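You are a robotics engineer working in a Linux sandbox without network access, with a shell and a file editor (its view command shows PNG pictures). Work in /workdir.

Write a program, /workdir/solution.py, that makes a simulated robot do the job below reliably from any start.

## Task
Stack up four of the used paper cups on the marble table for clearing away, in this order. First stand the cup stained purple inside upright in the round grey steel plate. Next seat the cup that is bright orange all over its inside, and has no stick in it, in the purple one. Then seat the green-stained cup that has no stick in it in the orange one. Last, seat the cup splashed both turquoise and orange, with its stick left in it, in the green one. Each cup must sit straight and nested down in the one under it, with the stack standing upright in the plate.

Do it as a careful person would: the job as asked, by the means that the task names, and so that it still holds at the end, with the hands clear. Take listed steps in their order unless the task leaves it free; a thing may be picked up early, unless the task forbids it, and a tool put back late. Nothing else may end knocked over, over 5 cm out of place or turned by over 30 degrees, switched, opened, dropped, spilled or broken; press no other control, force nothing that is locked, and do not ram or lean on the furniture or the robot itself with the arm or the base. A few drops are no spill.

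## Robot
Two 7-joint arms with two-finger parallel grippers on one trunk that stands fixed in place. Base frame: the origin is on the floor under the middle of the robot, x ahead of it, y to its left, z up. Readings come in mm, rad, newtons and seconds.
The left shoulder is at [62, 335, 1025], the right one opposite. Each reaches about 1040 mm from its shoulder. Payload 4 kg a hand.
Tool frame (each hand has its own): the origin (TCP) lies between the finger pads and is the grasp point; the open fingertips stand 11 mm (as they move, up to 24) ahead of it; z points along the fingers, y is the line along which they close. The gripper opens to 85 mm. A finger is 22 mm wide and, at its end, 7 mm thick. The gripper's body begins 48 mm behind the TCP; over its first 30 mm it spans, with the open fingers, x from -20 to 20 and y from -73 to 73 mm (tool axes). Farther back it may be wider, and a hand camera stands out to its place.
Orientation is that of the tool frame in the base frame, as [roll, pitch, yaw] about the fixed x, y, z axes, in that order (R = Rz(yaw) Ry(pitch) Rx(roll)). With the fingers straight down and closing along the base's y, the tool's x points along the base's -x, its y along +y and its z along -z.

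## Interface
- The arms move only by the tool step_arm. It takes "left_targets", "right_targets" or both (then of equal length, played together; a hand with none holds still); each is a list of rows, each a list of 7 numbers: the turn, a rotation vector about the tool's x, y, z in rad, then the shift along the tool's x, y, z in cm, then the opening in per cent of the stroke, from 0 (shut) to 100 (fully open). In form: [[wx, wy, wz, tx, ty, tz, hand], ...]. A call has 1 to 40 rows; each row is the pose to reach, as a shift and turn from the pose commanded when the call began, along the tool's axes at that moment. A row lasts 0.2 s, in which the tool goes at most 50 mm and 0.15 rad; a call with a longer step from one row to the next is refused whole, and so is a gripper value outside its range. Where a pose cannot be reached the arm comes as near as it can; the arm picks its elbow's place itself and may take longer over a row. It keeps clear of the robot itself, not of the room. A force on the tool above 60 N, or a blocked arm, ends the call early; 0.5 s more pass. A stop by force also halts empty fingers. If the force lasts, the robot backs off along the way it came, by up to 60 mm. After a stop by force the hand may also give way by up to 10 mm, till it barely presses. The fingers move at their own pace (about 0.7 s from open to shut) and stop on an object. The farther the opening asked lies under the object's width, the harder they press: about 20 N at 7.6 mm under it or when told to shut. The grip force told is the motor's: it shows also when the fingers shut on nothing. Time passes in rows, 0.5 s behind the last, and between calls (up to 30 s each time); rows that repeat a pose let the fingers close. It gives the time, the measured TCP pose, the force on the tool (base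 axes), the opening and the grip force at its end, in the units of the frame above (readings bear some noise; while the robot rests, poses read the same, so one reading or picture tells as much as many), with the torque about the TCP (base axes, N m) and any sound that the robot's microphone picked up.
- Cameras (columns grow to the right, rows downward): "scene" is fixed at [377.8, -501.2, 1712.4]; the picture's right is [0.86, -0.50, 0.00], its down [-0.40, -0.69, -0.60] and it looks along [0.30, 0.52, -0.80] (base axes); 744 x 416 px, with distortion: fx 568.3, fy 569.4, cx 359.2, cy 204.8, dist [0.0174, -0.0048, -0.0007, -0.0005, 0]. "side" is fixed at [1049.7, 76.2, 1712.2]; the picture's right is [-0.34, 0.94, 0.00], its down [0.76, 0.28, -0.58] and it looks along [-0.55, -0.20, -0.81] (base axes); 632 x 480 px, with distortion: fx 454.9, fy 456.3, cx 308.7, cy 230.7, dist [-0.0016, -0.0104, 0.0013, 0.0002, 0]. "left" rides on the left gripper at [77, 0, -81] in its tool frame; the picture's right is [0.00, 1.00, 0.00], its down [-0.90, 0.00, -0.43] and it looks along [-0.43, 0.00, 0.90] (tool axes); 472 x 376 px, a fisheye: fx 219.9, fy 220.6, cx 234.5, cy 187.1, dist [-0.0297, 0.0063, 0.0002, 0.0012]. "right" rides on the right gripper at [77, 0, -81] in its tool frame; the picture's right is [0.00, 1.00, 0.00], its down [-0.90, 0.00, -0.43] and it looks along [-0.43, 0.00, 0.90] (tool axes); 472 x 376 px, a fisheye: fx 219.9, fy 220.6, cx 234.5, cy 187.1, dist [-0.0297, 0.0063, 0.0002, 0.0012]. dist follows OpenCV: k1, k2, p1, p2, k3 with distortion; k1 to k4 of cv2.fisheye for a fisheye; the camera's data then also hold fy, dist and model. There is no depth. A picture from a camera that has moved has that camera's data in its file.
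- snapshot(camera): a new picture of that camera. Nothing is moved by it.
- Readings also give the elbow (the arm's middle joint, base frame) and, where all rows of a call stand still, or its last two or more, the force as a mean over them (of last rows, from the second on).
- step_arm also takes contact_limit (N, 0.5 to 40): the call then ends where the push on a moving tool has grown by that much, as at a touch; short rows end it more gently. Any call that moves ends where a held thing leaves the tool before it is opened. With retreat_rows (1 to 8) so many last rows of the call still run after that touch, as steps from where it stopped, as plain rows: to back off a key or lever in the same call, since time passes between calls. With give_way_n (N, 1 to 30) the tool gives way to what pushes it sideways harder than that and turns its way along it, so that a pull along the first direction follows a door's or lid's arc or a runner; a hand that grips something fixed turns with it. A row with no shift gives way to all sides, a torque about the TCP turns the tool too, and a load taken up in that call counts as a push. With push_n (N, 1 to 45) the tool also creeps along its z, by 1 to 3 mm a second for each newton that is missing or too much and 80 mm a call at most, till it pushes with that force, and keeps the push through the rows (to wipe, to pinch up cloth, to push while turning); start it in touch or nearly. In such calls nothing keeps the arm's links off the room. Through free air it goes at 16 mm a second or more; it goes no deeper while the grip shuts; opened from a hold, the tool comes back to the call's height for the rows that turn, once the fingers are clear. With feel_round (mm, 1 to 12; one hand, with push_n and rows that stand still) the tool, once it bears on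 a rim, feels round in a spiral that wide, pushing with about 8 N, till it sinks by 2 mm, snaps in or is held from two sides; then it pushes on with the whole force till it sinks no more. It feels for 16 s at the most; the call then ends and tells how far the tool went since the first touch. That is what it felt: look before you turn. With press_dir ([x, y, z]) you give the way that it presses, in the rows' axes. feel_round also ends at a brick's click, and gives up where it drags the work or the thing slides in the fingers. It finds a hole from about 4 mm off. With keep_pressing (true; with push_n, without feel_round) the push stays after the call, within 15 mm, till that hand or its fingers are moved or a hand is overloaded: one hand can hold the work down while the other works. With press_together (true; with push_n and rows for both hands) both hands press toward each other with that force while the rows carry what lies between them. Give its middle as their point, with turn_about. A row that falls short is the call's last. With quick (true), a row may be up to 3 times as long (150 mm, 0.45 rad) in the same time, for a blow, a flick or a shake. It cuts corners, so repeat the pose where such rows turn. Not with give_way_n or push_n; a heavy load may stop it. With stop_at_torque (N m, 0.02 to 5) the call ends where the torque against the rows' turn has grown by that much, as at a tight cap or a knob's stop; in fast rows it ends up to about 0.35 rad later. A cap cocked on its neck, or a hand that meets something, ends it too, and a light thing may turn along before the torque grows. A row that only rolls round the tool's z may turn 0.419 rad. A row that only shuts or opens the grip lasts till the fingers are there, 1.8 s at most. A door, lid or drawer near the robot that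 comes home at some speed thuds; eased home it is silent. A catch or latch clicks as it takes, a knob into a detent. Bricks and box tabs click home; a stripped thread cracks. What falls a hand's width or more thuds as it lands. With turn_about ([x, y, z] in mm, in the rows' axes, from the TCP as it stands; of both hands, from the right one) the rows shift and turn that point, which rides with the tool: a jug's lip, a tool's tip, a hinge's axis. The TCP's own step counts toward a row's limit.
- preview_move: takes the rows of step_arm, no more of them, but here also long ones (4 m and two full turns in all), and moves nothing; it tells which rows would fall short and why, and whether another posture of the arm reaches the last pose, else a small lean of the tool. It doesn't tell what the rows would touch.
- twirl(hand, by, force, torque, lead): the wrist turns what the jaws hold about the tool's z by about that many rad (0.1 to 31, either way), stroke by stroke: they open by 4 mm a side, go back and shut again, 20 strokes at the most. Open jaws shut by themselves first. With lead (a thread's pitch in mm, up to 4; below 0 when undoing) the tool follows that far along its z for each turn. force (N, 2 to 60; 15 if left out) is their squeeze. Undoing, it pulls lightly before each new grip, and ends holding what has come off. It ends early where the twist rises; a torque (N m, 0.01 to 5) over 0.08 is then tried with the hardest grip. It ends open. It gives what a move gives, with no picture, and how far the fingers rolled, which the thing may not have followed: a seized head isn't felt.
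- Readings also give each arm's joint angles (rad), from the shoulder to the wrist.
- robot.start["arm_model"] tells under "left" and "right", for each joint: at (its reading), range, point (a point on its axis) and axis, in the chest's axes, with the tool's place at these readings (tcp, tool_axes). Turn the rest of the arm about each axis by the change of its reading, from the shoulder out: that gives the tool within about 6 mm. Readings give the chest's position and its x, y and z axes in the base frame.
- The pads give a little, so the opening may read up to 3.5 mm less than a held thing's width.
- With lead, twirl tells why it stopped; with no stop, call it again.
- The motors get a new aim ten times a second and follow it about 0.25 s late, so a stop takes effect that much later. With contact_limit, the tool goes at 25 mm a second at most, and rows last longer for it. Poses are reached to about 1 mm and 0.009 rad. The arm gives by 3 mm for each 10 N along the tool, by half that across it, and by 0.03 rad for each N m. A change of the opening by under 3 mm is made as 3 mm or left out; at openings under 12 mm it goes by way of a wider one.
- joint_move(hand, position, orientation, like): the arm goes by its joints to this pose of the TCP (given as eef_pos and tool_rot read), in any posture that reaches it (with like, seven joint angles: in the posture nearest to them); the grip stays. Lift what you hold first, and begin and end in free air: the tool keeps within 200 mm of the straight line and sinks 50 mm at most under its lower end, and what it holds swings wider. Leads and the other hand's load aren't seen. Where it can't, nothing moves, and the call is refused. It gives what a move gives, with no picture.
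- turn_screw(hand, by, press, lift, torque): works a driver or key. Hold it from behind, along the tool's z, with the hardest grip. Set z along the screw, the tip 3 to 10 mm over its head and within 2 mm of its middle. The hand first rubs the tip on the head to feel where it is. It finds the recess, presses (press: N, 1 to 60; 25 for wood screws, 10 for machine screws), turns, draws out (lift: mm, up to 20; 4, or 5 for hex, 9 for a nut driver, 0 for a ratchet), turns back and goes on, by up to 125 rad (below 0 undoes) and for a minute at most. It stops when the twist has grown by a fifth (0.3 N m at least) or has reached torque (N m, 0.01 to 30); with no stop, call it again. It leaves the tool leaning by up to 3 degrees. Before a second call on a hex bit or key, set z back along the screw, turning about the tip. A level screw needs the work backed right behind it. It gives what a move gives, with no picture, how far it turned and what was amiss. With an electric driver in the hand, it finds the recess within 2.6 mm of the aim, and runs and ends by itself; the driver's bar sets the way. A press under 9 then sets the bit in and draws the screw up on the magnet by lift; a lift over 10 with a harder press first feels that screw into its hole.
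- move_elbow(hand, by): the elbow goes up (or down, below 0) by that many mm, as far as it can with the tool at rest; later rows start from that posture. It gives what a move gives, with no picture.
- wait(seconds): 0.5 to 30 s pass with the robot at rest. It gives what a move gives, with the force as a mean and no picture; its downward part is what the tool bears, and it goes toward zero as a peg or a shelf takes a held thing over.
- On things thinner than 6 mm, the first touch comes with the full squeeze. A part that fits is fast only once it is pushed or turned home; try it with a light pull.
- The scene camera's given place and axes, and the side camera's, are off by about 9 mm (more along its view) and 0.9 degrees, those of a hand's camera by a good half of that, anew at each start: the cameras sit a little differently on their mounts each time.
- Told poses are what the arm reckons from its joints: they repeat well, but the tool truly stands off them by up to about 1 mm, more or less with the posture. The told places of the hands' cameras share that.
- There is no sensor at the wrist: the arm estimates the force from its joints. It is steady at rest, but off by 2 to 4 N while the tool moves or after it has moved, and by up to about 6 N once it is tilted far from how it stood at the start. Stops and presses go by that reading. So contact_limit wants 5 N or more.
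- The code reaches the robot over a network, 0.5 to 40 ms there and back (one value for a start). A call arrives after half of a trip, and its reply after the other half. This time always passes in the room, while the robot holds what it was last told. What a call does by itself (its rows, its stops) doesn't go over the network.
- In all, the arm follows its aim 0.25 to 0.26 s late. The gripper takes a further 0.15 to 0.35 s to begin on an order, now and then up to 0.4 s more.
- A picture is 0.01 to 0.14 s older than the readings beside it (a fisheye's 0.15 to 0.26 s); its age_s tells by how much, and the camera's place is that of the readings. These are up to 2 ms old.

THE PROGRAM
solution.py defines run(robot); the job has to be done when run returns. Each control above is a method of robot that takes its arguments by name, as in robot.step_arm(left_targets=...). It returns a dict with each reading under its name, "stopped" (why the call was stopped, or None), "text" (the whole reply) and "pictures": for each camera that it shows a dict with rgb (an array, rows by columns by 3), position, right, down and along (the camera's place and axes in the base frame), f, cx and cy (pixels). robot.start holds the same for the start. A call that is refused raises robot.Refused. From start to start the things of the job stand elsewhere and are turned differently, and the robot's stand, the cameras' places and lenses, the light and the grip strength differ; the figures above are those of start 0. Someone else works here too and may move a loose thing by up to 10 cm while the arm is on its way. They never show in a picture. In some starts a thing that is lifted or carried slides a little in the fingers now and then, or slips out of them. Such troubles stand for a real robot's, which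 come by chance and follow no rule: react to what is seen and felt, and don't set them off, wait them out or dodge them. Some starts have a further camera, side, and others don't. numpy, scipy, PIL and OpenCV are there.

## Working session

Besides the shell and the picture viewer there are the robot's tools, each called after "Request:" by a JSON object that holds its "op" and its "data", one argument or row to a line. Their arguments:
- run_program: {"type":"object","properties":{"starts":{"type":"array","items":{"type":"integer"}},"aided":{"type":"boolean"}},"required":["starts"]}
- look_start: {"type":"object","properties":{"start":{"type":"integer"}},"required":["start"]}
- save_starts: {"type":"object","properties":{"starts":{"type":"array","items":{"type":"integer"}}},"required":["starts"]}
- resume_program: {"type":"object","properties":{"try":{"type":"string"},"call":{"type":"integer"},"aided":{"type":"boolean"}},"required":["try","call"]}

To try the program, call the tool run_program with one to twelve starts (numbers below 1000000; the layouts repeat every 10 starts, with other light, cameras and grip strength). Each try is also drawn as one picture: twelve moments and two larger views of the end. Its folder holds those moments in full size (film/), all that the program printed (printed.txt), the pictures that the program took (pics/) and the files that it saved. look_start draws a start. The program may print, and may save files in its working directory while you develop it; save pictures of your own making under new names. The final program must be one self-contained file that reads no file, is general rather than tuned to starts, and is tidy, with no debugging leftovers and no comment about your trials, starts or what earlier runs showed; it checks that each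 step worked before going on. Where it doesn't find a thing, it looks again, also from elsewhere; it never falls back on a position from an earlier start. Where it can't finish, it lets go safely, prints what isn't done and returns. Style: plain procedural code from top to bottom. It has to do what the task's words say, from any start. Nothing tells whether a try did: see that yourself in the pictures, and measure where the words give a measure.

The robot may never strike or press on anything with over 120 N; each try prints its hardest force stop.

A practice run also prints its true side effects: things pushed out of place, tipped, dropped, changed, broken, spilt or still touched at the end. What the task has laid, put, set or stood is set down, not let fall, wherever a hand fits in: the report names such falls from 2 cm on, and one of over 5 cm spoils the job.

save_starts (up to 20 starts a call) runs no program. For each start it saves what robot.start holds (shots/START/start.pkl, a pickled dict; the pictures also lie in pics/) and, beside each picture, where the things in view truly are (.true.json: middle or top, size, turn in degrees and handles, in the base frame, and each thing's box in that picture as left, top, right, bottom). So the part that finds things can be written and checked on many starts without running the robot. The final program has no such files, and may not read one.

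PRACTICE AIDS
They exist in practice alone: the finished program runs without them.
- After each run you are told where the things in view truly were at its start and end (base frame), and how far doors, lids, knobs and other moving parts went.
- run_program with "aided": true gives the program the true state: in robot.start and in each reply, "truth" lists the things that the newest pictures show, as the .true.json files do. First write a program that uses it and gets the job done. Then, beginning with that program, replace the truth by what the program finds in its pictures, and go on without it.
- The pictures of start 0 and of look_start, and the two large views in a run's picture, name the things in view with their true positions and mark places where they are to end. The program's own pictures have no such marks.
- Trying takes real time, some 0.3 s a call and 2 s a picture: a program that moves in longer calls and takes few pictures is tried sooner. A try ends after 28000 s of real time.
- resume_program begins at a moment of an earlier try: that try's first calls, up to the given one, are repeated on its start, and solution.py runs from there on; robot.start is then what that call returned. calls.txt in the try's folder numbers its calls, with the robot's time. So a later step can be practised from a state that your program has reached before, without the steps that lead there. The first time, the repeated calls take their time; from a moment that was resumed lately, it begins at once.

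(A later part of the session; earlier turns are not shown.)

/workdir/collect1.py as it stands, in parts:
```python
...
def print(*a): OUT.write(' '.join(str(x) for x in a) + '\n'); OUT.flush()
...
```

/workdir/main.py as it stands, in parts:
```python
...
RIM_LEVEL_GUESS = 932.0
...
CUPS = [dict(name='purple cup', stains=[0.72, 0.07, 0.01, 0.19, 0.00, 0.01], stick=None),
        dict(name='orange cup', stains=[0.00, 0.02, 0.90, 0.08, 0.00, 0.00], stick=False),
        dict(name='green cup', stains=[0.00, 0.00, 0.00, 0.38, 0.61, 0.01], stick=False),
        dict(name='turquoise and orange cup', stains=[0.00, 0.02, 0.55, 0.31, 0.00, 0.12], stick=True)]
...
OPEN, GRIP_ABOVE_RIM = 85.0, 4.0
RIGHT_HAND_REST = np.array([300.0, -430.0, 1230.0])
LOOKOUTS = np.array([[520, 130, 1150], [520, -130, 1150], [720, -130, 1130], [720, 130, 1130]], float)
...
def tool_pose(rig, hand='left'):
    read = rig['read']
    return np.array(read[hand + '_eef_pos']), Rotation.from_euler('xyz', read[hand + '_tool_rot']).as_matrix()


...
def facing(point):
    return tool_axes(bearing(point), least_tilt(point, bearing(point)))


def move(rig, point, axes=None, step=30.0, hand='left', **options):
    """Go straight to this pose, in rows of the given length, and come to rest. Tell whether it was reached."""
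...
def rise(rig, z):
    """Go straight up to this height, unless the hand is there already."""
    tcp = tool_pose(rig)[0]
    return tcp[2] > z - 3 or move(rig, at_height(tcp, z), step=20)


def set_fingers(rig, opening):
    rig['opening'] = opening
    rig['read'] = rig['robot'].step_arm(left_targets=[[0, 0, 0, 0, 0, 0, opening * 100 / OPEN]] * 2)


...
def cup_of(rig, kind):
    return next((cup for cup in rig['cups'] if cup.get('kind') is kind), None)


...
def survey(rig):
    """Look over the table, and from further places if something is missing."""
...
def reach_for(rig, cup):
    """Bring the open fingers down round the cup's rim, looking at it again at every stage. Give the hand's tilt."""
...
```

Request:
{"op": "run_program", "data": {
  "starts": [36,37,38,39,40,41,42,43,44,45,46,47],
  "aided": true
}}

```text
start 36: the program ran to its end; ended at 162 s after 106 calls; force stops 0; side effects: none; picture: runs/009_start36/film.png
truly, at the start (base frame, mm): purple-stained paper cup middle [793.0, -33.0, 892.0], turned -90.0 degrees; steel plate middle [710.0, 173.0, 860.0], turned 163.0 degrees; orange-stained paper cup middle [627.0, -263.0, 892.0], turned -146.0 degrees; cup purple top [793.0, -34.0, 856.0], turned -90.0 degrees; mint-stained paper cup middle [635.0, -106.0, 892.0], turned -54.0 degrees; cup orange top [627.0, -263.0, 856.0], turned -146.0 degrees; two-tone paper cup middle [570.0, 10.0, 892.0], turned -90.0 degrees; cup front top [635.0, -106.0, 857.0], turned -54.0 degrees; mint-stained stirring stick middle [572.0, -5.0, 910.0], turned -60.0 degrees
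truly, at the end (base frame, mm): purple-stained paper cup middle [708.0, 173.0, 895.0], turned -81.0 degrees; steel plate middle [710.0, 173.0, 860.0], turned 163.0 degrees; orange-stained paper cup middle [708.0, 173.0, 919.0], turned -116.0 degrees; cup purple top [708.0, 173.0, 859.0], turned -81.0 degrees; mint-stained paper cup middle [708.0, 174.0, 947.0], turned -26.0 degrees; cup orange top [708.0, 173.0, 884.0], turned -116.0 degrees; two-tone paper cup middle [708.0, 174.0, 973.0], turned -72.0 degrees; cup front top [709.0, 173.0, 912.0], turned -26.0 degrees; mint-stained stirring stick middle [714.0, 160.0, 990.0], turned -46.0 degrees; clear bottle cap middle [960.0, 128.0, 957.0], turned -90.0 degrees; scale tare button middle [694.0, 365.0, 869.0], slid to -0.0 (shut 0.0, open 2.0); peach-stained stirring stick middle [942.0, 37.0, 930.0], turned 78.0 degrees; clear bottle middle [960.0, 128.0, 906.0], turned -90.0 degrees; marbled stirring stick middle [841.0, -74.0, 906.0], turned 157.0 degrees; white-tipped stirring stick middle [854.0, -66.0, 896.0], turned 142.0 degrees; scale middle [780.0, 420.0, 859.0], turned -90.0 degrees
truly, parts that move: scale tare button slides from 0 (shut) to 2 (open) mm: -0 at the start, -0 to -0 on the way, -0 at the end
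All four cups are nested in the plate.

start 37: the program ran to its end; ended at 163 s after 107 calls; force stops 0; side effects: none; picture: runs/009_start37/film.png
truly, at the start (base frame, mm): purple-stained paper cup middle [743.0, -33.0, 892.0], turned -90.0 degrees; steel plate middle [726.0, 197.0, 860.0], turned -124.0 degrees; orange-stained paper cup middle [668.0, -191.0, 892.0], turned 102.0 degrees; cup purple top [743.0, -34.0, 856.0], turned -90.0 degrees; mint-stained paper cup middle [625.0, -44.0, 892.0], turned -61.0 degrees; cup orange top [668.0, -191.0, 856.0], turned 102.0 degrees; two-tone paper cup middle [520.0, 10.0, 892.0], turned -90.0 degrees; cup front top [625.0, -44.0, 857.0], turned -61.0 degrees; mint-stained stirring stick middle [522.0, -5.0, 910.0], turned -60.0 degrees; scale tare button middle [644.0, 365.0, 869.0], slid to -0.0 (shut 0.0, open 2.0)
truly, at the end (base frame, mm): purple-stained paper cup middle [727.0, 198.0, 895.0], turned -73.0 degrees; steel plate middle [726.0, 197.0, 860.0], turned -124.0 degrees; orange-stained paper cup middle [727.0, 198.0, 921.0], turned 132.0 degrees; cup purple top [727.0, 198.0, 859.0], turned -73.0 degrees; mint-stained paper cup middle [728.0, 198.0, 951.0], turned -40.0 degrees; cup orange top [727.0, 198.0, 885.0], turned 132.0 degrees; two-tone paper cup middle [728.0, 198.0, 978.0], turned -66.0 degrees; cup front top [727.0, 197.0, 917.0], turned -40.0 degrees; mint-stained stirring stick middle [736.0, 184.0, 996.0], turned -40.0 degrees; clear bottle cap middle [910.0, 128.0, 957.0], turned -90.0 degrees; peach-stained stirring stick middle [892.0, 37.0, 930.0], turned 78.0 degrees; clear bottle middle [910.0, 128.0, 906.0], turned -90.0 degrees; scale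 tare button middle [644.0, 365.0, 869.0], slid to -0.0 (shut 0.0, open 2.0); scale middle [730.0, 420.0, 859.0], turned -90.0 degrees; marbled stirring stick middle [791.0, -74.0, 906.0], turned 157.0 degrees; white-tipped stirring stick middle [804.0, -66.0, 896.0], turned 142.0 degrees
truly, parts that move: scale tare button slides from 0 (shut) to 2 (open) mm: -0 at the start, -0 to -0 on the way, -0 at the end
All four cups are nested in the plate.

start 38: the program ran to its end; ended at 164 s after 108 calls; force stops 0; side effects: none; picture: runs/009_start38/film.png
truly, at the start (base frame, mm): purple-stained paper cup middle [793.0, 17.0, 892.0], turned -90.0 degrees; steel plate middle [738.0, 233.0, 860.0], turned 69.0 degrees; orange-stained paper cup middle [652.0, -163.0, 892.0], turned -50.0 degrees; cup purple top [793.0, 16.0, 856.0], turned -90.0 degrees; mint-stained paper cup middle [695.0, -16.0, 892.0], turned -90.0 degrees; cup orange top [652.0, -163.0, 856.0], turned -50.0 degrees; two-tone paper cup middle [570.0, 60.0, 892.0], turned -90.0 degrees; cup front top [694.0, -16.0, 857.0], turned -90.0 degrees; mint-stained stirring stick middle [572.0, 45.0, 910.0], turned -60.0 degrees; scale tare button middle [694.0, 415.0, 869.0], slid to -0.0 (shut 0.0, open 2.0)
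truly, at the end (base frame, mm): purple-stained paper cup middle [741.0, 235.0, 895.0], turned -74.0 degrees; steel plate middle [738.0, 233.0, 860.0], turned 69.0 degrees; orange-stained paper cup middle [741.0, 235.0, 919.0], turned -20.0 degrees; cup purple top [741.0, 234.0, 859.0], turned -74.0 degrees; mint-stained paper cup middle [740.0, 234.0, 946.0], turned -70.0 degrees; cup orange top [741.0, 235.0, 883.0], turned -20.0 degrees; two-tone paper cup middle [740.0, 234.0, 971.0], turned -70.0 degrees; cup front top [740.0, 234.0, 911.0], turned -70.0 degrees; mint-stained stirring stick middle [747.0, 221.0, 989.0], turned -39.0 degrees; clear bottle cap middle [960.0, 178.0, 957.0], turned -90.0 degrees; scale tare button middle [694.0, 415.0, 869.0], slid to -0.0 (shut 0.0, open 2.0); peach-stained stirring stick middle [942.0, 87.0, 930.0], turned 78.0 degrees; clear bottle middle [960.0, 178.0, 906.0], turned -90.0 degrees; scale middle [780.0, 470.0, 859.0], turned -90.0 degrees; marbled stirring stick middle [841.0, -24.0, 906.0], turned 157.0 degrees; white-tipped stirring stick middle [854.0, -16.0, 896.0], turned 142.0 degrees
truly, parts that move: scale tare button slides from 0 (shut) to 2 (open) mm: -0 at the start, -0 to -0 on the way, -0 at the end
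All four cups are nested in the plate.

start 39: the program ran to its end; ended at 160 s after 102 calls; force stops 0; side effects: none; picture: runs/009_start39/film.png
truly, at the start (base frame, mm): purple-stained paper cup middle [793.0, 17.0, 892.0], turned -90.0 degrees; steel plate middle [778.0, 236.0, 860.0], turned -151.0 degrees; orange-stained paper cup middle [595.0, -217.0, 892.0], turned -123.0 degrees; cup purple top [793.0, 16.0, 856.0], turned -90.0 degrees; mint-stained paper cup middle [675.0, 7.0, 892.0], turned -154.0 degrees; cup orange top [595.0, -216.0, 856.0], turned -123.0 degrees; two-tone paper cup middle [570.0, 60.0, 892.0], turned -90.0 degrees; cup front top [675.0, 7.0, 857.0], turned -154.0 degrees; mint-stained stirring stick middle [572.0, 45.0, 910.0], turned -60.0 degrees
truly, at the end (base frame, mm): purple-stained paper cup middle [782.0, 235.0, 895.0], turned -75.0 degrees; steel plate middle [778.0, 236.0, 860.0], turned -151.0 degrees; orange-stained paper cup middle [782.0, 235.0, 919.0], turned -85.0 degrees; cup purple top [782.0, 235.0, 859.0], turned -75.0 degrees; mint-stained paper cup middle [782.0, 236.0, 948.0], turned -135.0 degrees; cup orange top [782.0, 235.0, 883.0], turned -85.0 degrees; two-tone paper cup middle [782.0, 235.0, 974.0], turned -69.0 degrees; cup front top [782.0, 236.0, 913.0], turned -135.0 degrees; mint-stained stirring stick middle [789.0, 222.0, 992.0], turned -38.0 degrees; clear bottle cap middle [960.0, 178.0, 957.0], turned -90.0 degrees; peach-stained stirring stick middle [942.0, 87.0, 930.0], turned 78.0 degrees; clear bottle middle [960.0, 178.0, 906.0], turned -90.0 degrees; scale tare button middle [694.0, 415.0, 869.0], slid to -0.0 (shut 0.0, open 2.0); marbled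 stirring stick middle [841.0, -24.0, 906.0], turned 157.0 degrees; white-tipped stirring stick middle [854.0, -16.0, 896.0], turned 142.0 degrees; scale middle [780.0, 470.0, 859.0], turned -90.0 degrees
truly, parts that move: scale tare button slides from 0 (shut) to 2 (open) mm: -0 at the start, -0 to -0 on the way, -0 at the end
All four cups are nested in the plate.

start 40: the program ran to its end; ended at 160 s after 108 calls; force stops 0; side effects: none; picture: runs/009_start40/film.png
truly, at the start (base frame, mm): purple-stained paper cup middle [793.0, -83.0, 892.0], turned -90.0 degrees; steel plate middle [793.0, 78.0, 861.0], turned -4.0 degrees; orange-stained paper cup middle [655.0, -268.0, 892.0], turned 133.0 degrees; cup purple top [793.0, -84.0, 856.0], turned -90.0 degrees; mint-stained paper cup middle [691.0, -134.0, 892.0], turned 114.0 degrees; cup orange top [655.0, -268.0, 856.0], turned 133.0 degrees; two-tone paper cup middle [570.0, -40.0, 892.0], turned -90.0 degrees; cup front top [691.0, -134.0, 857.0], turned 114.0 degrees; mint-stained stirring stick middle [572.0, -55.0, 910.0], turned -60.0 degrees; scale tare button middle [694.0, 315.0, 869.0], slid to -0.0 (shut 0.0, open 2.0)
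truly, at the end (base frame, mm): purple-stained paper cup middle [794.0, 79.0, 895.0], turned -93.0 degrees; steel plate middle [793.0, 78.0, 861.0], turned -4.0 degrees; orange-stained paper cup middle [793.0, 79.0, 917.0], turned 159.0 degrees; cup purple top [794.0, 79.0, 860.0], turned -93.0 degrees; mint-stained paper cup middle [793.0, 80.0, 947.0], turned 132.0 degrees; cup orange top [794.0, 79.0, 882.0], turned 159.0 degrees; two-tone paper cup middle [793.0, 79.0, 974.0], turned -73.0 degrees; cup front top [794.0, 80.0, 913.0], turned 132.0 degrees; mint-stained stirring stick middle [799.0, 66.0, 992.0], turned -43.0 degrees; clear bottle cap middle [960.0, 78.0, 957.0], turned -90.0 degrees; peach-stained stirring stick middle [942.0, -13.0, 930.0], turned 78.0 degrees; clear bottle middle [960.0, 78.0, 906.0], turned -90.0 degrees; marbled stirring stick middle [841.0, -124.0, 906.0], turned 157.0 degrees; white-tipped stirring stick middle [854.0, -116.0, 896.0], turned 142.0 degrees; pink-stained paper cup middle [853.0, -124.0, 892.0], turned -90.0 degrees; peach-stained paper cup middle [962.0, -40.0, 892.0], turned -90.0 degrees
truly, parts that move: scale tare button slides from 0 (shut) to 2 (open) mm: -0 at the start, -0 to -0 on the way, -0 at the end
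All four cups are nested in the plate.

start 41: the program ran to its end; ended at 170 s after 118 calls; force stops 0; side effects: none; picture: runs/009_start41/film.png
truly, at the start (base frame, mm): purple-stained paper cup middle [743.0, 17.0, 892.0], turned -90.0 degrees; steel plate middle [698.0, 211.0, 860.0], turned -24.0 degrees; orange-stained paper cup middle [543.0, -146.0, 892.0], turned 88.0 degrees; cup purple top [743.0, 16.0, 856.0], turned -90.0 degrees; mint-stained paper cup middle [625.0, -35.0, 892.0], turned -160.0 degrees; cup orange top [543.0, -146.0, 856.0], turned 88.0 degrees; two-tone paper cup middle [520.0, 60.0, 892.0], turned -90.0 degrees; cup front top [625.0, -35.0, 857.0], turned -160.0 degrees; mint-stained stirring stick middle [522.0, 45.0, 910.0], turned -60.0 degrees; scale tare button middle [644.0, 415.0, 869.0], slid to -0.0 (shut 0.0, open 2.0)
truly, at the end (base frame, mm): purple-stained paper cup middle [697.0, 213.0, 895.0], turned -75.0 degrees; steel plate middle [698.0, 211.0, 860.0], turned -24.0 degrees; orange-stained paper cup middle [697.0, 213.0, 916.0], turned 125.0 degrees; cup purple top [697.0, 212.0, 859.0], turned -75.0 degrees; mint-stained paper cup middle [697.0, 213.0, 950.0], turned -133.0 degrees; cup orange top [697.0, 212.0, 881.0], turned 125.0 degrees; two-tone paper cup middle [698.0, 212.0, 976.0], turned -69.0 degrees; cup front top [697.0, 213.0, 915.0], turned -133.0 degrees; mint-stained stirring stick middle [705.0, 199.0, 994.0], turned -38.0 degrees; clear bottle cap middle [910.0, 178.0, 957.0], turned -90.0 degrees; peach-stained stirring stick middle [892.0, 87.0, 930.0], turned 78.0 degrees; clear bottle middle [910.0, 178.0, 906.0], turned -90.0 degrees; scale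 tare button middle [644.0, 415.0, 869.0], slid to -0.0 (shut 0.0, open 2.0); marbled stirring stick middle [791.0, -24.0, 906.0], turned 157.0 degrees; white-tipped stirring stick middle [804.0, -16.0, 896.0], turned 142.0 degrees; pink-stained paper cup middle [803.0, -24.0, 892.0], turned -90.0 degrees
truly, parts that move: scale tare button slides from 0 (shut) to 2 (open) mm: -0 at the start, -0 to -0 on the way, -0 at the end
All four cups are nested in the plate.

start 42: the program ran to its end; ended at 178 s after 119 calls; force stops 0; side effects: none; picture: runs/009_start42/film.png
truly, at the start (base frame, mm): purple-stained paper cup middle [693.0, 17.0, 892.0], turned -90.0 degrees; steel plate middle [552.0, 270.0, 860.0], turned -9.0 degrees; orange-stained paper cup middle [516.0, -130.0, 892.0], turned 51.0 degrees; cup purple top [693.0, 16.0, 856.0], turned -90.0 degrees; mint-stained paper cup middle [595.0, -16.0, 892.0], turned -90.0 degrees; cup orange top [516.0, -130.0, 856.0], turned 51.0 degrees; two-tone paper cup middle [470.0, 60.0, 892.0], turned -90.0 degrees; cup front top [594.0, -16.0, 857.0], turned -90.0 degrees; mint-stained stirring stick middle [472.0, 45.0, 910.0], turned -60.0 degrees; cream-stained stirring stick middle [709.0, -115.0, 903.0], turned 179.0 degrees; cream-stained paper cup middle [721.0, -120.0, 892.0], turned -90.0 degrees; yellow-stained stirring stick middle [775.0, -121.0, 929.0], turned -83.0 degrees; marbled stirring stick middle [741.0, -24.0, 906.0], turned 157.0 degrees; pink coaster mould middle [710.0, -340.0, 857.0], turned -90.0 degrees
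truly, at the end (base frame, mm): purple-stained paper cup middle [554.0, 280.0, 895.0], turned -73.0 degrees; steel plate middle [552.0, 270.0, 860.0], turned -9.0 degrees; orange-stained paper cup middle [553.0, 280.0, 919.0], turned 86.0 degrees; cup purple top [553.0, 279.0, 859.0], turned -73.0 degrees; mint-stained paper cup middle [553.0, 279.0, 948.0], turned -65.0 degrees; cup orange top [553.0, 280.0, 883.0], turned 86.0 degrees; two-tone paper cup middle [553.0, 279.0, 974.0], turned -64.0 degrees; cup front top [553.0, 280.0, 914.0], turned -65.0 degrees; mint-stained stirring stick middle [562.0, 265.0, 992.0], turned -40.0 degrees; scale tare button middle [594.0, 415.0, 869.0], slid to -0.0 (shut 0.0, open 2.0); scale middle [680.0, 470.0, 859.0], turned -90.0 degrees; clear bottle cap middle [860.0, 178.0, 957.0], turned -90.0 degrees; peach-stained stirring stick middle [842.0, 87.0, 930.0], turned 78.0 degrees; clear bottle middle [860.0, 178.0, 906.0], turned -90.0 degrees; marbled stirring stick middle [741.0, -24.0, 906.0], turned 157.0 degrees; pink-stained paper cup middle [753.0, -24.0, 892.0], turned -90.0 degrees
truly, parts that move: scale tare button slides from 0 (shut) to 2 (open) mm: -0 at the start, -0 to -0 on the way, -0 at the end
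All four cups are nested in the plate.

start 43: the program ran to its end; ended at 158 s after 105 calls; force stops 0; side effects: none; picture: runs/009_start43/film.png
truly, at the start (base frame, mm): purple-stained paper cup middle [743.0, 17.0, 892.0], turned -90.0 degrees; steel plate middle [528.0, 226.0, 860.0], turned 157.0 degrees; orange-stained paper cup middle [587.0, -245.0, 892.0], turned 164.0 degrees; cup purple top [743.0, 16.0, 856.0], turned -90.0 degrees; mint-stained paper cup middle [623.0, -47.0, 892.0], turned -1.0 degrees; cup orange top [587.0, -245.0, 856.0], turned 164.0 degrees; two-tone paper cup middle [520.0, 60.0, 892.0], turned -90.0 degrees; cup front top [623.0, -47.0, 857.0], turned -1.0 degrees; mint-stained stirring stick middle [522.0, 45.0, 910.0], turned -60.0 degrees; cream-stained stirring stick middle [759.0, -115.0, 903.0], turned 179.0 degrees; scale tare button middle [644.0, 415.0, 869.0], slid to -0.0 (shut 0.0, open 2.0); marbled stirring stick middle [791.0, -24.0, 906.0], turned 157.0 degrees
truly, at the end (base frame, mm): purple-stained paper cup middle [530.0, 226.0, 895.0], turned -77.0 degrees; steel plate middle [528.0, 226.0, 860.0], turned 157.0 degrees; orange-stained paper cup middle [530.0, 226.0, 917.0], turned -163.0 degrees; cup purple top [530.0, 226.0, 859.0], turned -77.0 degrees; mint-stained paper cup middle [531.0, 227.0, 950.0], turned 18.0 degrees; cup orange top [530.0, 226.0, 882.0], turned -163.0 degrees; two-tone paper cup middle [531.0, 227.0, 975.0], turned -72.0 degrees; cup front top [530.0, 226.0, 915.0], turned 18.0 degrees; mint-stained stirring stick middle [538.0, 214.0, 994.0], turned -38.0 degrees; scale tare button middle [644.0, 415.0, 869.0], slid to -0.0 (shut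 0.0, open 2.0); scale middle [730.0, 470.0, 859.0], turned -90.0 degrees; clear bottle cap middle [910.0, 178.0, 957.0], turned -90.0 degrees; marbled stirring stick middle [791.0, -24.0, 906.0], turned 157.0 degrees; white-tipped stirring stick middle [804.0, -16.0, 896.0], turned 142.0 degrees; peach-stained stirring stick middle [892.0, 87.0, 930.0], turned 78.0 degrees; pink-stained paper cup middle [803.0, -24.0, 892.0], turned -90.0 degrees
truly, parts that move: scale tare button slides from 0 (shut) to 2 (open) mm: -0 at the start, -0 to -0 on the way, -0 at the end
All four cups are nested in the plate.

start 44: the program ran to its end; ended at 155 s after 104 calls; force stops 0; side effects: none; picture: runs/009_start44/film.png
truly, at the start (base frame, mm): purple-stained paper cup middle [743.0, -83.0, 892.0], turned -90.0 degrees; steel plate middle [712.0, 78.0, 860.0], turned -92.0 degrees; orange-stained paper cup middle [568.0, -264.0, 892.0], turned 13.0 degrees; cup purple top [743.0, -84.0, 856.0], turned -90.0 degrees; mint-stained paper cup middle [644.0, -116.0, 892.0], turned -90.0 degrees; cup orange top [568.0, -264.0, 856.0], turned 13.0 degrees; two-tone paper cup middle [520.0, -40.0, 892.0], turned -90.0 degrees; cup front top [644.0, -116.0, 857.0], turned -90.0 degrees; mint-stained stirring stick middle [522.0, -55.0, 910.0], turned -60.0 degrees; scale tare button middle [644.0, 315.0, 869.0], slid to -0.0 (shut 0.0, open 2.0); marbled stirring stick middle [791.0, -124.0, 906.0], turned 157.0 degrees
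truly, at the end (base frame, mm): purple-stained paper cup middle [711.0, 78.0, 895.0], turned -91.0 degrees; steel plate middle [712.0, 78.0, 860.0], turned -92.0 degrees; orange-stained paper cup middle [711.0, 79.0, 919.0], turned 39.0 degrees; cup purple top [711.0, 78.0, 859.0], turned -91.0 degrees; mint-stained paper cup middle [710.0, 78.0, 948.0], turned -72.0 degrees; cup orange top [711.0, 78.0, 883.0], turned 39.0 degrees; two-tone paper cup middle [711.0, 78.0, 973.0], turned -72.0 degrees; cup front top [710.0, 78.0, 913.0], turned -72.0 degrees; mint-stained stirring stick middle [717.0, 65.0, 991.0], turned -41.0 degrees; clear bottle cap middle [910.0, 78.0, 957.0], turned -90.0 degrees; peach-stained stirring stick middle [892.0, -13.0, 930.0], turned 78.0 degrees; clear bottle middle [910.0, 78.0, 906.0], turned -90.0 degrees; marbled stirring stick middle [791.0, -124.0, 906.0], turned 157.0 degrees; white-tipped stirring stick middle [804.0, -116.0, 896.0], turned 142.0 degrees; pink-stained paper cup middle [803.0, -124.0, 892.0], turned -90.0 degrees; peach-stained paper cup middle [912.0, -40.0, 892.0], turned -90.0 degrees
truly, parts that move: scale tare button slides from 0 (shut) to 2 (open) mm: -0 at the start, -0 to -0 on the way, -0 at the end
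All four cups are nested in the plate.

start 45: the program ran to its end; ended at 159 s after 105 calls; force stops 0; side effects: none; picture: runs/009_start45/film.png
truly, at the start (base frame, mm): purple-stained paper cup middle [743.0, -33.0, 892.0], turned -90.0 degrees; steel plate middle [687.0, 136.0, 860.0], turned -86.0 degrees; orange-stained paper cup middle [592.0, -229.0, 892.0], turned -87.0 degrees; cup purple top [743.0, -34.0, 856.0], turned -90.0 degrees; mint-stained paper cup middle [634.0, -87.0, 892.0], turned -124.0 degrees; cup orange top [592.0, -228.0, 856.0], turned -87.0 degrees; two-tone paper cup middle [520.0, 10.0, 892.0], turned -90.0 degrees; cup front top [634.0, -87.0, 857.0], turned -124.0 degrees; mint-stained stirring stick middle [522.0, -5.0, 910.0], turned -60.0 degrees; cream-stained stirring stick middle [759.0, -165.0, 903.0], turned 179.0 degrees; cream-stained paper cup middle [771.0, -170.0, 892.0], turned -90.0 degrees
truly, at the end (base frame, mm): purple-stained paper cup middle [692.0, 134.0, 895.0], turned -80.0 degrees; steel plate middle [687.0, 136.0, 860.0], turned -86.0 degrees; orange-stained paper cup middle [692.0, 134.0, 919.0], turned -60.0 degrees; cup purple top [692.0, 134.0, 859.0], turned -80.0 degrees; mint-stained paper cup middle [691.0, 134.0, 949.0], turned -108.0 degrees; cup orange top [692.0, 134.0, 884.0], turned -60.0 degrees; two-tone paper cup middle [690.0, 134.0, 974.0], turned -73.0 degrees; cup front top [691.0, 134.0, 914.0], turned -108.0 degrees; mint-stained stirring stick middle [697.0, 121.0, 992.0], turned -42.0 degrees; clear bottle cap middle [910.0, 128.0, 957.0], turned -90.0 degrees; peach-stained stirring stick middle [892.0, 37.0, 930.0], turned 78.0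 degrees; marbled stirring stick middle [791.0, -74.0, 906.0], turned 157.0 degrees; clear bottle middle [910.0, 128.0, 906.0], turned -90.0 degrees; white-tipped stirring stick middle [804.0, -66.0, 896.0], turned 142.0 degrees; pink-stained paper cup middle [803.0, -74.0, 892.0], turned -90.0 degrees; scale tare button middle [644.0, 365.0, 869.0], slid to -0.0 (shut 0.0, open 2.0)
truly, parts that move: scale tare button slides from 0 (shut) to 2 (open) mm: -0 at the start, -0 to -0 on the way, -0 at the end
All four cups are nested in the plate.

start 46: the program ran to its end; ended at 166 s after 108 calls; force stops 0; side effects: none; picture: runs/009_start46/film.png
truly, at the start (base frame, mm): purple-stained paper cup middle [793.0, -33.0, 892.0], turned -90.0 degrees; steel plate middle [710.0, 173.0, 860.0], turned 163.0 degrees; orange-stained paper cup middle [627.0, -263.0, 892.0], turned -146.0 degrees; cup purple top [793.0, -34.0, 856.0], turned -90.0 degrees; mint-stained paper cup middle [635.0, -106.0, 892.0], turned -54.0 degrees; cup orange top [627.0, -263.0, 856.0], turned -146.0 degrees; two-tone paper cup middle [570.0, 10.0, 892.0], turned -90.0 degrees; cup front top [635.0, -106.0, 857.0], turned -54.0 degrees; mint-stained stirring stick middle [572.0, -5.0, 910.0], turned -60.0 degrees; scale tare button middle [694.0, 365.0, 869.0], slid to -0.0 (shut 0.0, open 2.0)
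truly, at the end (base frame, mm): purple-stained paper cup middle [713.0, 176.0, 895.0], turned -79.0 degrees; steel plate middle [710.0, 173.0, 860.0], turned 163.0 degrees; orange-stained paper cup middle [713.0, 176.0, 918.0], turned -115.0 degrees; cup purple top [713.0, 175.0, 859.0], turned -79.0 degrees; mint-stained paper cup middle [713.0, 176.0, 948.0], turned -31.0 degrees; cup orange top [713.0, 176.0, 883.0], turned -115.0 degrees; two-tone paper cup middle [713.0, 176.0, 973.0], turned -71.0 degrees; cup front top [714.0, 177.0, 913.0], turned -31.0 degrees; mint-stained stirring stick middle [720.0, 162.0, 991.0], turned -40.0 degrees; clear bottle cap middle [960.0, 128.0, 957.0], turned -90.0 degrees; scale tare button middle [694.0, 365.0, 869.0], slid to -0.0 (shut 0.0, open 2.0); peach-stained stirring stick middle [942.0, 37.0, 930.0], turned 78.0 degrees; clear bottle middle [960.0, 128.0, 906.0], turned -90.0 degrees; marbled stirring stick middle [841.0, -74.0, 906.0], turned 157.0 degrees; white-tipped stirring stick middle [854.0, -66.0, 896.0], turned 142.0 degrees; scale middle [780.0, 420.0, 859.0], turned -90.0 degrees
truly, parts that move: scale tare button slides from 0 (shut) to 2 (open) mm: -0 at the start, -0 to -0 on the way, -0 at the end
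All four cups are nested in the plate.

start 47: the program ran to its end; ended at 162 s after 107 calls; force stops 0; side effects: none; picture: runs/009_start47/film.png
truly, at the start (base frame, mm): purple-stained paper cup middle [743.0, -33.0, 892.0], turned -90.0 degrees; steel plate middle [726.0, 197.0, 860.0], turned -124.0 degrees; orange-stained paper cup middle [668.0, -191.0, 892.0], turned 102.0 degrees; cup purple top [743.0, -34.0, 856.0], turned -90.0 degrees; mint-stained paper cup middle [625.0, -44.0, 892.0], turned -61.0 degrees; cup orange top [668.0, -191.0, 856.0], turned 102.0 degrees; two-tone paper cup middle [520.0, 10.0, 892.0], turned -90.0 degrees; cup front top [625.0, -44.0, 857.0], turned -61.0 degrees; mint-stained stirring stick middle [522.0, -5.0, 910.0], turned -60.0 degrees; scale tare button middle [644.0, 365.0, 869.0], slid to -0.0 (shut 0.0, open 2.0)
truly, at the end (base frame, mm): purple-stained paper cup middle [729.0, 197.0, 895.0], turned -73.0 degrees; steel plate middle [726.0, 197.0, 860.0], turned -124.0 degrees; orange-stained paper cup middle [728.0, 197.0, 921.0], turned 132.0 degrees; cup purple top [729.0, 197.0, 859.0], turned -73.0 degrees; mint-stained paper cup middle [729.0, 197.0, 952.0], turned -39.0 degrees; cup orange top [729.0, 197.0, 886.0], turned 132.0 degrees; two-tone paper cup middle [729.0, 196.0, 977.0], turned -66.0 degrees; cup front top [729.0, 198.0, 917.0], turned -39.0 degrees; mint-stained stirring stick middle [737.0, 182.0, 995.0], turned -36.0 degrees; clear bottle cap middle [910.0, 128.0, 957.0], turned -90.0 degrees; peach-stained stirring stick middle [892.0, 37.0, 930.0], turned 78.0 degrees; clear bottle middle [910.0, 128.0, 906.0], turned -90.0 degrees; scale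 tare button middle [644.0, 365.0, 869.0], slid to -0.0 (shut 0.0, open 2.0); scale middle [730.0, 420.0, 859.0], turned -90.0 degrees; marbled stirring stick middle [791.0, -74.0, 906.0], turned 157.0 degrees; white-tipped stirring stick middle [804.0, -66.0, 896.0], turned 142.0 degrees
truly, parts that move: scale tare button slides from 0 (shut) to 2 (open) mm: -0 at the start, -0 to -0 on the way, -0 at the end
All four cups are nested in the plate.
```

```bash
cd /workdir && python rep.py 009
```

```text
start36 plate 2 pitch [24, 28, 26] off 1 tilt [0, 0, 1, 1] est [24, 28, 27] grip<=9 {}
start37 plate 1 pitch [26, 30, 27] off 1 tilt [0, 1, 1, 0] est [25, 31, 28] grip<=14 {'short': 2}
start38 plate 4 pitch [24, 27, 25] off 1 tilt [0, 1, 0, 1] est [22, 28, 26] grip<=16 {'stop': 1, 'short': 1}
start39 plate 4 pitch [24, 29, 26] off 1 tilt [0, 0, 0, 0] est [23, 28, 26] grip<=13 {}
start40 plate 1 pitch [22, 30, 27] off 1 tilt [1, 1, 1, 0] est [21, 30, 26] grip<=10 {'stop': 1, 'short': 1}
start41 plate 2 pitch [21, 34, 26] off 1 tilt [0, 0, 0, 0] est [22, 32, 26] grip<=23 {'retry': 1, 'aim': 1, 'left': 1, 'back': 1, 'short': 1}
start42 plate 10 pitch [24, 29, 26] off 1 tilt [0, 0, 1, 3] est [23, 29, 28] grip<=12 {'retry': 1, 'aim': 1, 'left': 1, 'back': 1, 'short': 1}
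start43 plate 2 pitch [22, 33, 25] off 1 tilt [0, 1, 1, 2] est [22, 32, 24] grip<=19 {'stop': 1, 'short': 1}
start44 plate 1 pitch [24, 29, 25] off 1 tilt [0, 1, 0, 0] est [22, 29, 26] grip<=14 {'stop': 1, 'short': 1}
start45 plate 5 pitch [24, 30, 25] off 1 tilt [0, 1, 1, 0] est [23, 30, 26] grip<=10 {}
start46 plate 4 pitch [23, 30, 25] off 0 tilt [0, 0, 1, 1] est [23, 30, 27] grip<=14 {'stop': 1, 'short': 1}
start47 plate 3 pitch [26, 31, 25] off 1 tilt [0, 0, 2, 2] est [24, 32, 26] grip<=20 {}
```

```bash
cd /workdir && f(){ sed -E 's/ \| ste.*//; s/^ +//; s/stopped in row/row/' | cut -c1-170; }; grep -B12 -A10 "left the tool" runs/009_start41/out.txt | f; echo; grep -B8 -A8 "left the tool" runs/009_start42/out.txt | f; echo; grep -h -B1 -A1 -E "op [0-9.]+ (19|2[0-9])\." runs/009_start4[137]/out.txt | f; echo; for s in 41 43; do grep -A9 "> lower_cup" runs/009_start$s/out.txt | tail -22 | head -8 | f; done; grep -B1 "move False" runs/009_start37/out.txt | f
```

```text
< find_again True [544.3, -146.1, 931.7]
#40 step_ 67s [544.1, -145.6, 935.9] Fz 0.8 op 85.0 0.1 
#41 snap pur [697, 214, 895] t0 | ora [543, -146, 892] t0 | min [625, -35, 892] t0 | two [520, 60, 892] t0
< find_again True [544.5, -145.9, 931.7]
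< reach_for 0.45 
> grip_cup
#42 step_ 68s [544.1, -145.6, 935.9] Fz 0.8 op 74.5 0.0 
#43 step_ 70s [544.1, -145.5, 936.4] Fz 1.5 op 72.5 11.7 
#44 wait 70s [543.8, -145.1, 937.2] Fz 4.3 op 68.6 22.6 
#45 snap pur [697, 214, 895] t0 | ora [544, -145, 892] t0 | min [625, -35, 892] t0 | two [520, 60, 892] t0
< grip_cup {[545.3, -145.0, 931.7]} 
> lift_cup
#46 step_ 71s [544.1, -145.8, 949.1] Fz -0.3 op 71.0 0.2 STOP row 1 (left hand): the held thing left the tool; the commanded pose is now the measured one
< move False 
< lift_cup False 
> put_back
#47 step_ 73s [544.0, -145.8, 949.0] Fz -0.4 op 84.6 0.0 
< put_back None 
< stack_cup False 
> stack_cup
> reach_for
< grip_axes (-0.78 0.45) 
#48 step_ 75s [544.0, -145.3, 1062.6] Fz -2.4 op 84.6 0.1 

#42 step_ 70s [516.9, -130.1, 934.6] Fz 1.2 op 73.9 0.1 
#43 step_ 71s [516.9, -130.2, 934.8] Fz 1.6 op 72.0 2.1 
#44 wait 72s [516.9, -130.2, 934.8] Fz 1.6 op 72.0 1.9 
#45 step_ 74s [516.9, -129.9, 935.2] Fz 2.4 op 71.2 12.0 
#46 wait 74s [516.9, -129.9, 935.2] Fz 2.4 op 71.2 11.9 
#47 snap pur [551, 275, 895] t0 | ora [516, -130, 892] t0 | min [595, -16, 892] t0 | two [470, 60, 892] t0
< grip_cup {[517.2, -130.2, 931.0]} 
> lift_cup
#48 step_ 76s [516.9, -129.3, 1031.1] Fz -0.2 op 68.5 0.1 STOP row 6 (left hand): the held thing left the tool; the commanded pose is now the measured one
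< move False 
< lift_cup False 
> put_back
#49 step_ 78s [517.0, -129.3, 1030.8] Fz 0.0 op 85.1 0.1 
< put_back None 
< stack_cup False 
> stack_cup
> reach_for

#43 step_ 70s [544.1, -145.5, 936.4] Fz 1.5 op 72.5 11.7 
#44 wait 70s [543.8, -145.1, 937.2] Fz 4.3 op 68.6 22.6 
#45 snap pur [697, 214, 895] t0 | ora [544, -145, 892] t0 | min [625, -35, 892] t0 | two [520, 60, 892] t0
--
#17 step_ 33s [743.5, -33.6, 935.8] Fz 0.0 op 74.5 0.0 
#18 step_ 34s [743.2, -33.5, 936.3] Fz 2.0 op 70.6 19.9 
#19 wait 35s [742.6, -34.4, 935.0] Fz 0.0 op 72.0 0.9 

--
> lower_cup
#87 step_ 127s [700.5, 212.8, 1061.7] Fz -0.5 op 73.7 7.7 
#88 step_ 128s [699.8, 212.7, 1054.5] Fz 1.3 op 73.7 7.3 
#89 step_ 133s [700.8, 211.7, 987.2] Fz 6.3 op 73.7 8.2 
#90 snap pur [697, 213, 894] t0 | ora [697, 213, 916] t0 | min [697, 213, 949] t0 | two [520, 60, 892] t0
< track_cup ([698.5, 212.1, 988.8] [-0.0, -0.0, 1.0]) 
< find_plate [697.3, 211.2, 867.7] 
--
> lower_cup
#74 step_ 115s [530.8, 228.5, 1063.3] Fz -2.8 op 72.9 7.3 
#75 step_ 116s [529.6, 228.1, 1053.5] Fz -0.3 op 72.9 7.1 
#76 step_ 121s [531.0, 227.4, 982.5] Fz 2.2 op 72.9 7.5 
#77 snap pur [530, 226, 895] t0 | ora [529, 226, 917] t1 | min [530, 228, 949] t0 | two [520, 60, 892] t0
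< track_cup ([530.6, 227.9, 987.8] [0.01, 0.01, 1.0]) 
< find_plate [525.9, 226.6, 866.9] 
#101 step_ 157s [726.0, 198.4, 1019.8] Fz 6.6 op 69.6 14.0 
< move False 
--
#105 step_ 162s [726.3, 197.9, 1087.0] Fz 1.0 op 85.1 0.0 
< move False 
```

```bash
cd /workdir && cat > grips.py <<'E'
import glob,re,sys
for r in sorted(sum((glob.glob('runs/%s_*'%a) for a in sys.argv[1:]),[])):
    t=open(r+'/out.txt').read(); out=[]
    for b in re.findall(r'> grip_cup\n(.*?)< grip_cup',t,re.S):
        out.append(' '.join(('w' if k=='wait' else '')+'%.1f/%.0f'%(float(o),float(f)) for k,o,f in re.findall(r'#\d+ (step_|wait) .* op ([\d.]+) ([-\d.]+)',b)))
    print(r[14:],' | '.join(out))
E
python grips.py 008 009
```

```text
34 74.4/0 72.0/1 70.8/11 w70.8/11 | 74.4/0 71.6/1 70.4/10 w70.4/10 | 74.4/0 73.2/7 w73.2/7 | 74.4/0 71.2/0 69.2/12 w69.6/5 68.8/16 w68.8/16
35 74.5/0 72.0/2 w72.0/2 71.3/9 w71.3/9 | 74.2/0 72.0/2 w72.0/2 71.3/9 w71.3/10 | 74.5/1 73.4/7 w73.4/7 | 74.5/0 71.3/0 69.5/6 w69.5/6
36 74.5/0 72.1/1 w72.1/1 71.0/6 w71.0/6 | 74.5/0 71.8/1 70.7/6 w70.7/6 | 74.9/0 73.8/6 w73.8/6 | 74.5/0 71.0/0 70.0/4 w70.0/4 69.3/9 w69.3/8
37 74.4/0 72.2/2 w72.2/2 70.7/11 w70.7/11 | 74.0/0 72.2/2 w72.2/2 71.0/11 w71.0/11 | 74.0/0 72.9/5 w73.3/6 | 74.4/0 71.0/0 69.6/6 w69.6/5 69.2/14 w69.2/13
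38 74.5/0 71.7/2 w71.7/1 70.3/12 w70.3/13 | 74.5/0 71.1/0 70.0/9 w70.0/9 | 74.5/0 73.1/6 w74.8/0 69.2/4 w69.2/4 68.3/15 w68.3/16 | 73.9/0 71.1/0 69.7/8 w69.7/8
39 74.4/0 71.5/1 70.7/12 w70.7/13 | 74.4/0 72.8/6 w72.8/7 | 74.4/1 73.6/8 w73.6/8 | 74.4/0 71.2/0 69.6/7 w69.6/8
40 74.5/0 72.0/1 71.2/6 w71.2/6 | 74.5/0 72.0/1 w72.0/1 71.2/6 w71.2/6 | 74.5/0 73.5/4 w73.5/4 72.8/10 w72.8/10 | 73.9/0 71.2/0 69.9/3 w69.9/3 69.5/8 w69.5/8
41 74.5/0 71.8/1 70.6/11 w70.6/11 | 74.5/0 72.5/12 w68.6/23 | 74.1/0 71.0/0 69.8/5 w69.8/4 68.6/16 w68.6/16 | 74.5/1 73.7/8 w73.7/8 | 74.5/0 71.4/0 69.4/6 w69.4/7
42 74.4/0 71.5/1 70.7/9 w70.7/9 | 73.9/0 72.0/2 w72.0/2 71.2/12 w71.2/12 | 73.9/0 72.0/2 w72.0/1 70.7/12 w70.7/12 | 74.4/1 73.3/8 w73.3/8 | 73.9/0 71.2/0 69.6/5 w69.6/6
43 74.4/0 71.7/2 w71.7/1 70.8/10 w70.8/11 | 74.4/0 71.7/19 w74.4/1 69.6/7 w69.6/6 | 74.4/0 73.2/8 w73.2/8 | 74.1/0 71.1/0 69.3/7 w69.6/6
44 74.4/0 72.0/1 w72.0/2 70.8/14 w70.8/14 | 74.4/0 71.2/0 69.6/11 w70.0/10 | 74.4/0 73.2/8 w73.2/10 | 74.0/0 71.2/0 69.2/8 w69.6/8
45 74.5/0 72.0/2 w72.0/1 71.2/10 w71.2/10 | 74.0/0 72.0/2 w72.0/2 71.2/10 w71.2/10 | 74.5/1 73.5/6 w73.5/6 | 74.0/0 70.8/0 70.0/5 w70.0/6
46 74.4/0 71.8/1 w71.8/1 70.7/9 w70.7/8 | 74.0/0 71.8/1 w71.8/1 70.7/8 w70.7/9 | 74.7/1 w74.7/2 74.0/8 w74.0/7 | 74.0/0 70.7/0 69.6/5 w69.6/5 69.2/14 w69.2/13
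47 74.5/0 70.6/20 w72.0/1 71.3/8 w71.3/8 | 74.5/0 71.6/12 w77.8/2 71.3/11 w71.3/11 | 74.5/0 73.1/7 w73.1/7 | 74.2/0 70.9/0 69.5/5 w69.8/5 69.1/12 w69.1/13
```

```bash
cd /workdir && cat > exp_grip.py <<'E'

def run(robot):
    rig = dict(robot=robot, read=robot.start, opening=OPEN, mount=None, level=RIM_LEVEL_GUESS, cups=[], plate=None, stack=[])
    move(rig, RIGHT_HAND_REST, hand='right')
    angles = Rotation.from_matrix(facing(LOOKOUTS[0])).as_euler('xyz')
    rig['read'] = robot.joint_move(hand='left', position=LOOKOUTS[0].tolist(), orientation=angles.tolist())
    survey(rig)
    out = open('grip.txt', 'w')
    for kind in CUPS[:3]:
        cup = cup_of(rig, kind); reach_for(rig, cup); tcp = tool_pose(rig)[0]
        for rep in range(2):
            for cmd in (73, 72, 71, 70, 69, 68, 67):
                if kind is CUPS[2]: cmd += 2
                set_fingers(rig, float(cmd)); s = ['%.1f/%.0f' % (rig['read']['left_opening'], rig['read']['left_grasp_force'])]
                for _ in range(3):
                    rig['read'] = robot.wait(seconds=0.5); s.append('%.1f/%.0f' % (rig['read']['left_opening'], rig['read']['left_grasp_force']))
                out.write('%s %d %s\n' % (kind['name'][:3], cmd, ' '.join(s))); out.flush()
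                set_fingers(rig, 80.0 if rep else OPEN)
        set_fingers(rig, OPEN); rise(rig, 1060)
E
cat main.py exp_grip.py > solution.py
```

```text
(no output)
```

Request:
{"op": "run_program", "data": {
  "starts": [12,41,47],
  "aided": true
}}

```text
start 12: the program ran to its end; ended at 302 s after 244 calls; force stops 0; side effects: cup orange broken; picture: runs/010_start12/film.png
truly, at the start (base frame, mm): purple-stained paper cup middle [693.0, 17.0, 892.0], turned -90.0 degrees; steel plate middle [552.0, 270.0, 860.0], turned -9.0 degrees; orange-stained paper cup middle [516.0, -130.0, 892.0], turned 51.0 degrees; cup purple top [693.0, 16.0, 856.0], turned -90.0 degrees; mint-stained paper cup middle [595.0, -16.0, 892.0], turned -90.0 degrees; cup orange top [516.0, -130.0, 856.0], turned 51.0 degrees; two-tone paper cup middle [470.0, 60.0, 892.0], turned -90.0 degrees; cup front top [594.0, -16.0, 857.0], turned -90.0 degrees; mint-stained stirring stick middle [472.0, 45.0, 910.0], turned -60.0 degrees; scale tare button middle [594.0, 415.0, 869.0], slid to -0.0 (shut 0.0, open 2.0); marbled stirring stick middle [741.0, -24.0, 906.0], turned 157.0 degrees; white-tipped stirring stick middle [754.0, -16.0, 896.0], turned 142.0 degrees
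truly, at the end (base frame, mm): purple-stained paper cup middle [694.0, 16.0, 892.0], turned -91.0 degrees; steel plate middle [552.0, 270.0, 860.0], turned -9.0 degrees; orange-stained paper cup middle [517.0, -130.0, 892.0], turned 50.0 degrees; cup purple top [694.0, 16.0, 856.0], turned -91.0 degrees; mint-stained paper cup middle [595.0, -17.0, 892.0], turned -91.0 degrees; cup orange top [516.0, -130.0, 856.0], turned 50.0 degrees; two-tone paper cup middle [470.0, 60.0, 892.0], turned -90.0 degrees; cup front top [595.0, -17.0, 857.0], turned -91.0 degrees; mint-stained stirring stick middle [472.0, 45.0, 910.0], turned -60.0 degrees; marbled stirring stick middle [741.0, -24.0, 906.0], turned 158.0 degrees; cream-stained stirring stick middle [709.0, -115.0, 903.0], turned 179.0 degrees; white-tipped stirring stick middle [754.0, -16.0, 896.0], turned 143.0 degrees; pink-stained paper cup middle [753.0, -24.0, 892.0], turned -90.0 degrees; cream-stained paper cup middle [721.0, -119.0, 892.0], turned -90.0 degrees; yellow-stained stirring stick middle [775.0, -121.0, 929.0], turned -83.0 degrees; split stirring stick middle [782.0, -99.0, 899.0], turned 161.0 degrees
truly, parts that move: scale tare button slides from 0 (shut) to 2 (open) mm: -0 at the start, -0 to -0 on the way, -0 at the end

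start 41: the program ran to its end; ended at 295 s after 246 calls; force stops 0; side effects: none; picture: runs/010_start41/film.png
truly, at the start (base frame, mm): purple-stained paper cup middle [743.0, 17.0, 892.0], turned -90.0 degrees; steel plate middle [698.0, 211.0, 860.0], turned -24.0 degrees; orange-stained paper cup middle [543.0, -146.0, 892.0], turned 88.0 degrees; cup purple top [743.0, 16.0, 856.0], turned -90.0 degrees; mint-stained paper cup middle [625.0, -35.0, 892.0], turned -160.0 degrees; cup orange top [543.0, -146.0, 856.0], turned 88.0 degrees; two-tone paper cup middle [520.0, 60.0, 892.0], turned -90.0 degrees; cup front top [625.0, -35.0, 857.0], turned -160.0 degrees; mint-stained stirring stick middle [522.0, 45.0, 910.0], turned -60.0 degrees; scale tare button middle [644.0, 415.0, 869.0], slid to -0.0 (shut 0.0, open 2.0)
truly, at the end (base frame, mm): purple-stained paper cup middle [744.0, 16.0, 892.0], turned -90.0 degrees; steel plate middle [698.0, 211.0, 860.0], turned -24.0 degrees; orange-stained paper cup middle [545.0, -146.0, 892.0], turned 91.0 degrees; cup purple top [744.0, 15.0, 856.0], turned -90.0 degrees; mint-stained paper cup middle [626.0, -36.0, 892.0], turned -159.0 degrees; cup orange top [545.0, -146.0, 856.0], turned 91.0 degrees; two-tone paper cup middle [520.0, 60.0, 892.0], turned -90.0 degrees; cup front top [626.0, -36.0, 857.0], turned -159.0 degrees; mint-stained stirring stick middle [522.0, 45.0, 910.0], turned -60.0 degrees; cream-stained stirring stick middle [759.0, -115.0, 903.0], turned 179.0 degrees; marbled stirring stick middle [791.0, -24.0, 906.0], turned 157.0 degrees; white-tipped stirring stick middle [804.0, -16.0, 896.0], turned 143.0 degrees; cream-stained paper cup middle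 [771.0, -120.0, 892.0], turned -90.0 degrees; pink-stained paper cup middle [803.0, -24.0, 892.0], turned -90.0 degrees; yellow-stained stirring stick middle [825.0, -121.0, 929.0], turned -83.0 degrees; split stirring stick middle [832.0, -99.0, 899.0], turned 161.0 degrees
truly, parts that move: scale tare button slides from 0 (shut) to 2 (open) mm: -0 at the start, -0 to -0 on the way, -0 at the end

start 47: the program ran to its end; ended at 300 s after 244 calls; force stops 0; side effects: none; picture: runs/010_start47/film.png
truly, at the start (base frame, mm): purple-stained paper cup middle [743.0, -33.0, 892.0], turned -90.0 degrees; steel plate middle [726.0, 197.0, 860.0], turned -124.0 degrees; orange-stained paper cup middle [668.0, -191.0, 892.0], turned 102.0 degrees; cup purple top [743.0, -34.0, 856.0], turned -90.0 degrees; mint-stained paper cup middle [625.0, -44.0, 892.0], turned -61.0 degrees; cup orange top [668.0, -191.0, 856.0], turned 102.0 degrees; two-tone paper cup middle [520.0, 10.0, 892.0], turned -90.0 degrees; cup front top [625.0, -44.0, 857.0], turned -61.0 degrees; mint-stained stirring stick middle [522.0, -5.0, 910.0], turned -60.0 degrees; scale tare button middle [644.0, 365.0, 869.0], slid to -0.0 (shut 0.0, open 2.0)
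truly, at the end (base frame, mm): purple-stained paper cup middle [744.0, -34.0, 892.0], turned -91.0 degrees; steel plate middle [726.0, 197.0, 860.0], turned -124.0 degrees; orange-stained paper cup middle [670.0, -191.0, 892.0], turned 103.0 degrees; cup purple top [744.0, -34.0, 856.0], turned -91.0 degrees; mint-stained paper cup middle [627.0, -46.0, 892.0], turned -61.0 degrees; cup orange top [670.0, -191.0, 856.0], turned 103.0 degrees; two-tone paper cup middle [520.0, 10.0, 892.0], turned -90.0 degrees; cup front top [626.0, -46.0, 857.0], turned -61.0 degrees; mint-stained stirring stick middle [522.0, -5.0, 910.0], turned -60.0 degrees; marbled stirring stick middle [792.0, -74.0, 906.0], turned 157.0 degrees; cream-stained stirring stick middle [759.0, -165.0, 903.0], turned 179.0 degrees; white-tipped stirring stick middle [804.0, -66.0, 896.0], turned 142.0 degrees; pink-stained paper cup middle [803.0, -74.0, 892.0], turned -90.0 degrees; cream-stained paper cup middle [771.0, -170.0, 892.0], turned -90.0 degrees; yellow-stained stirring stick middle [825.0, -171.0, 929.0], turned -83.0 degrees; split stirring stick middle [832.0, -149.0, 899.0], turned 161.0 degrees
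truly, parts that move: scale tare button slides from 0 (shut) to 2 (open) mm: -0 at the start, -0 to -0 on the way, -0 at the end
```

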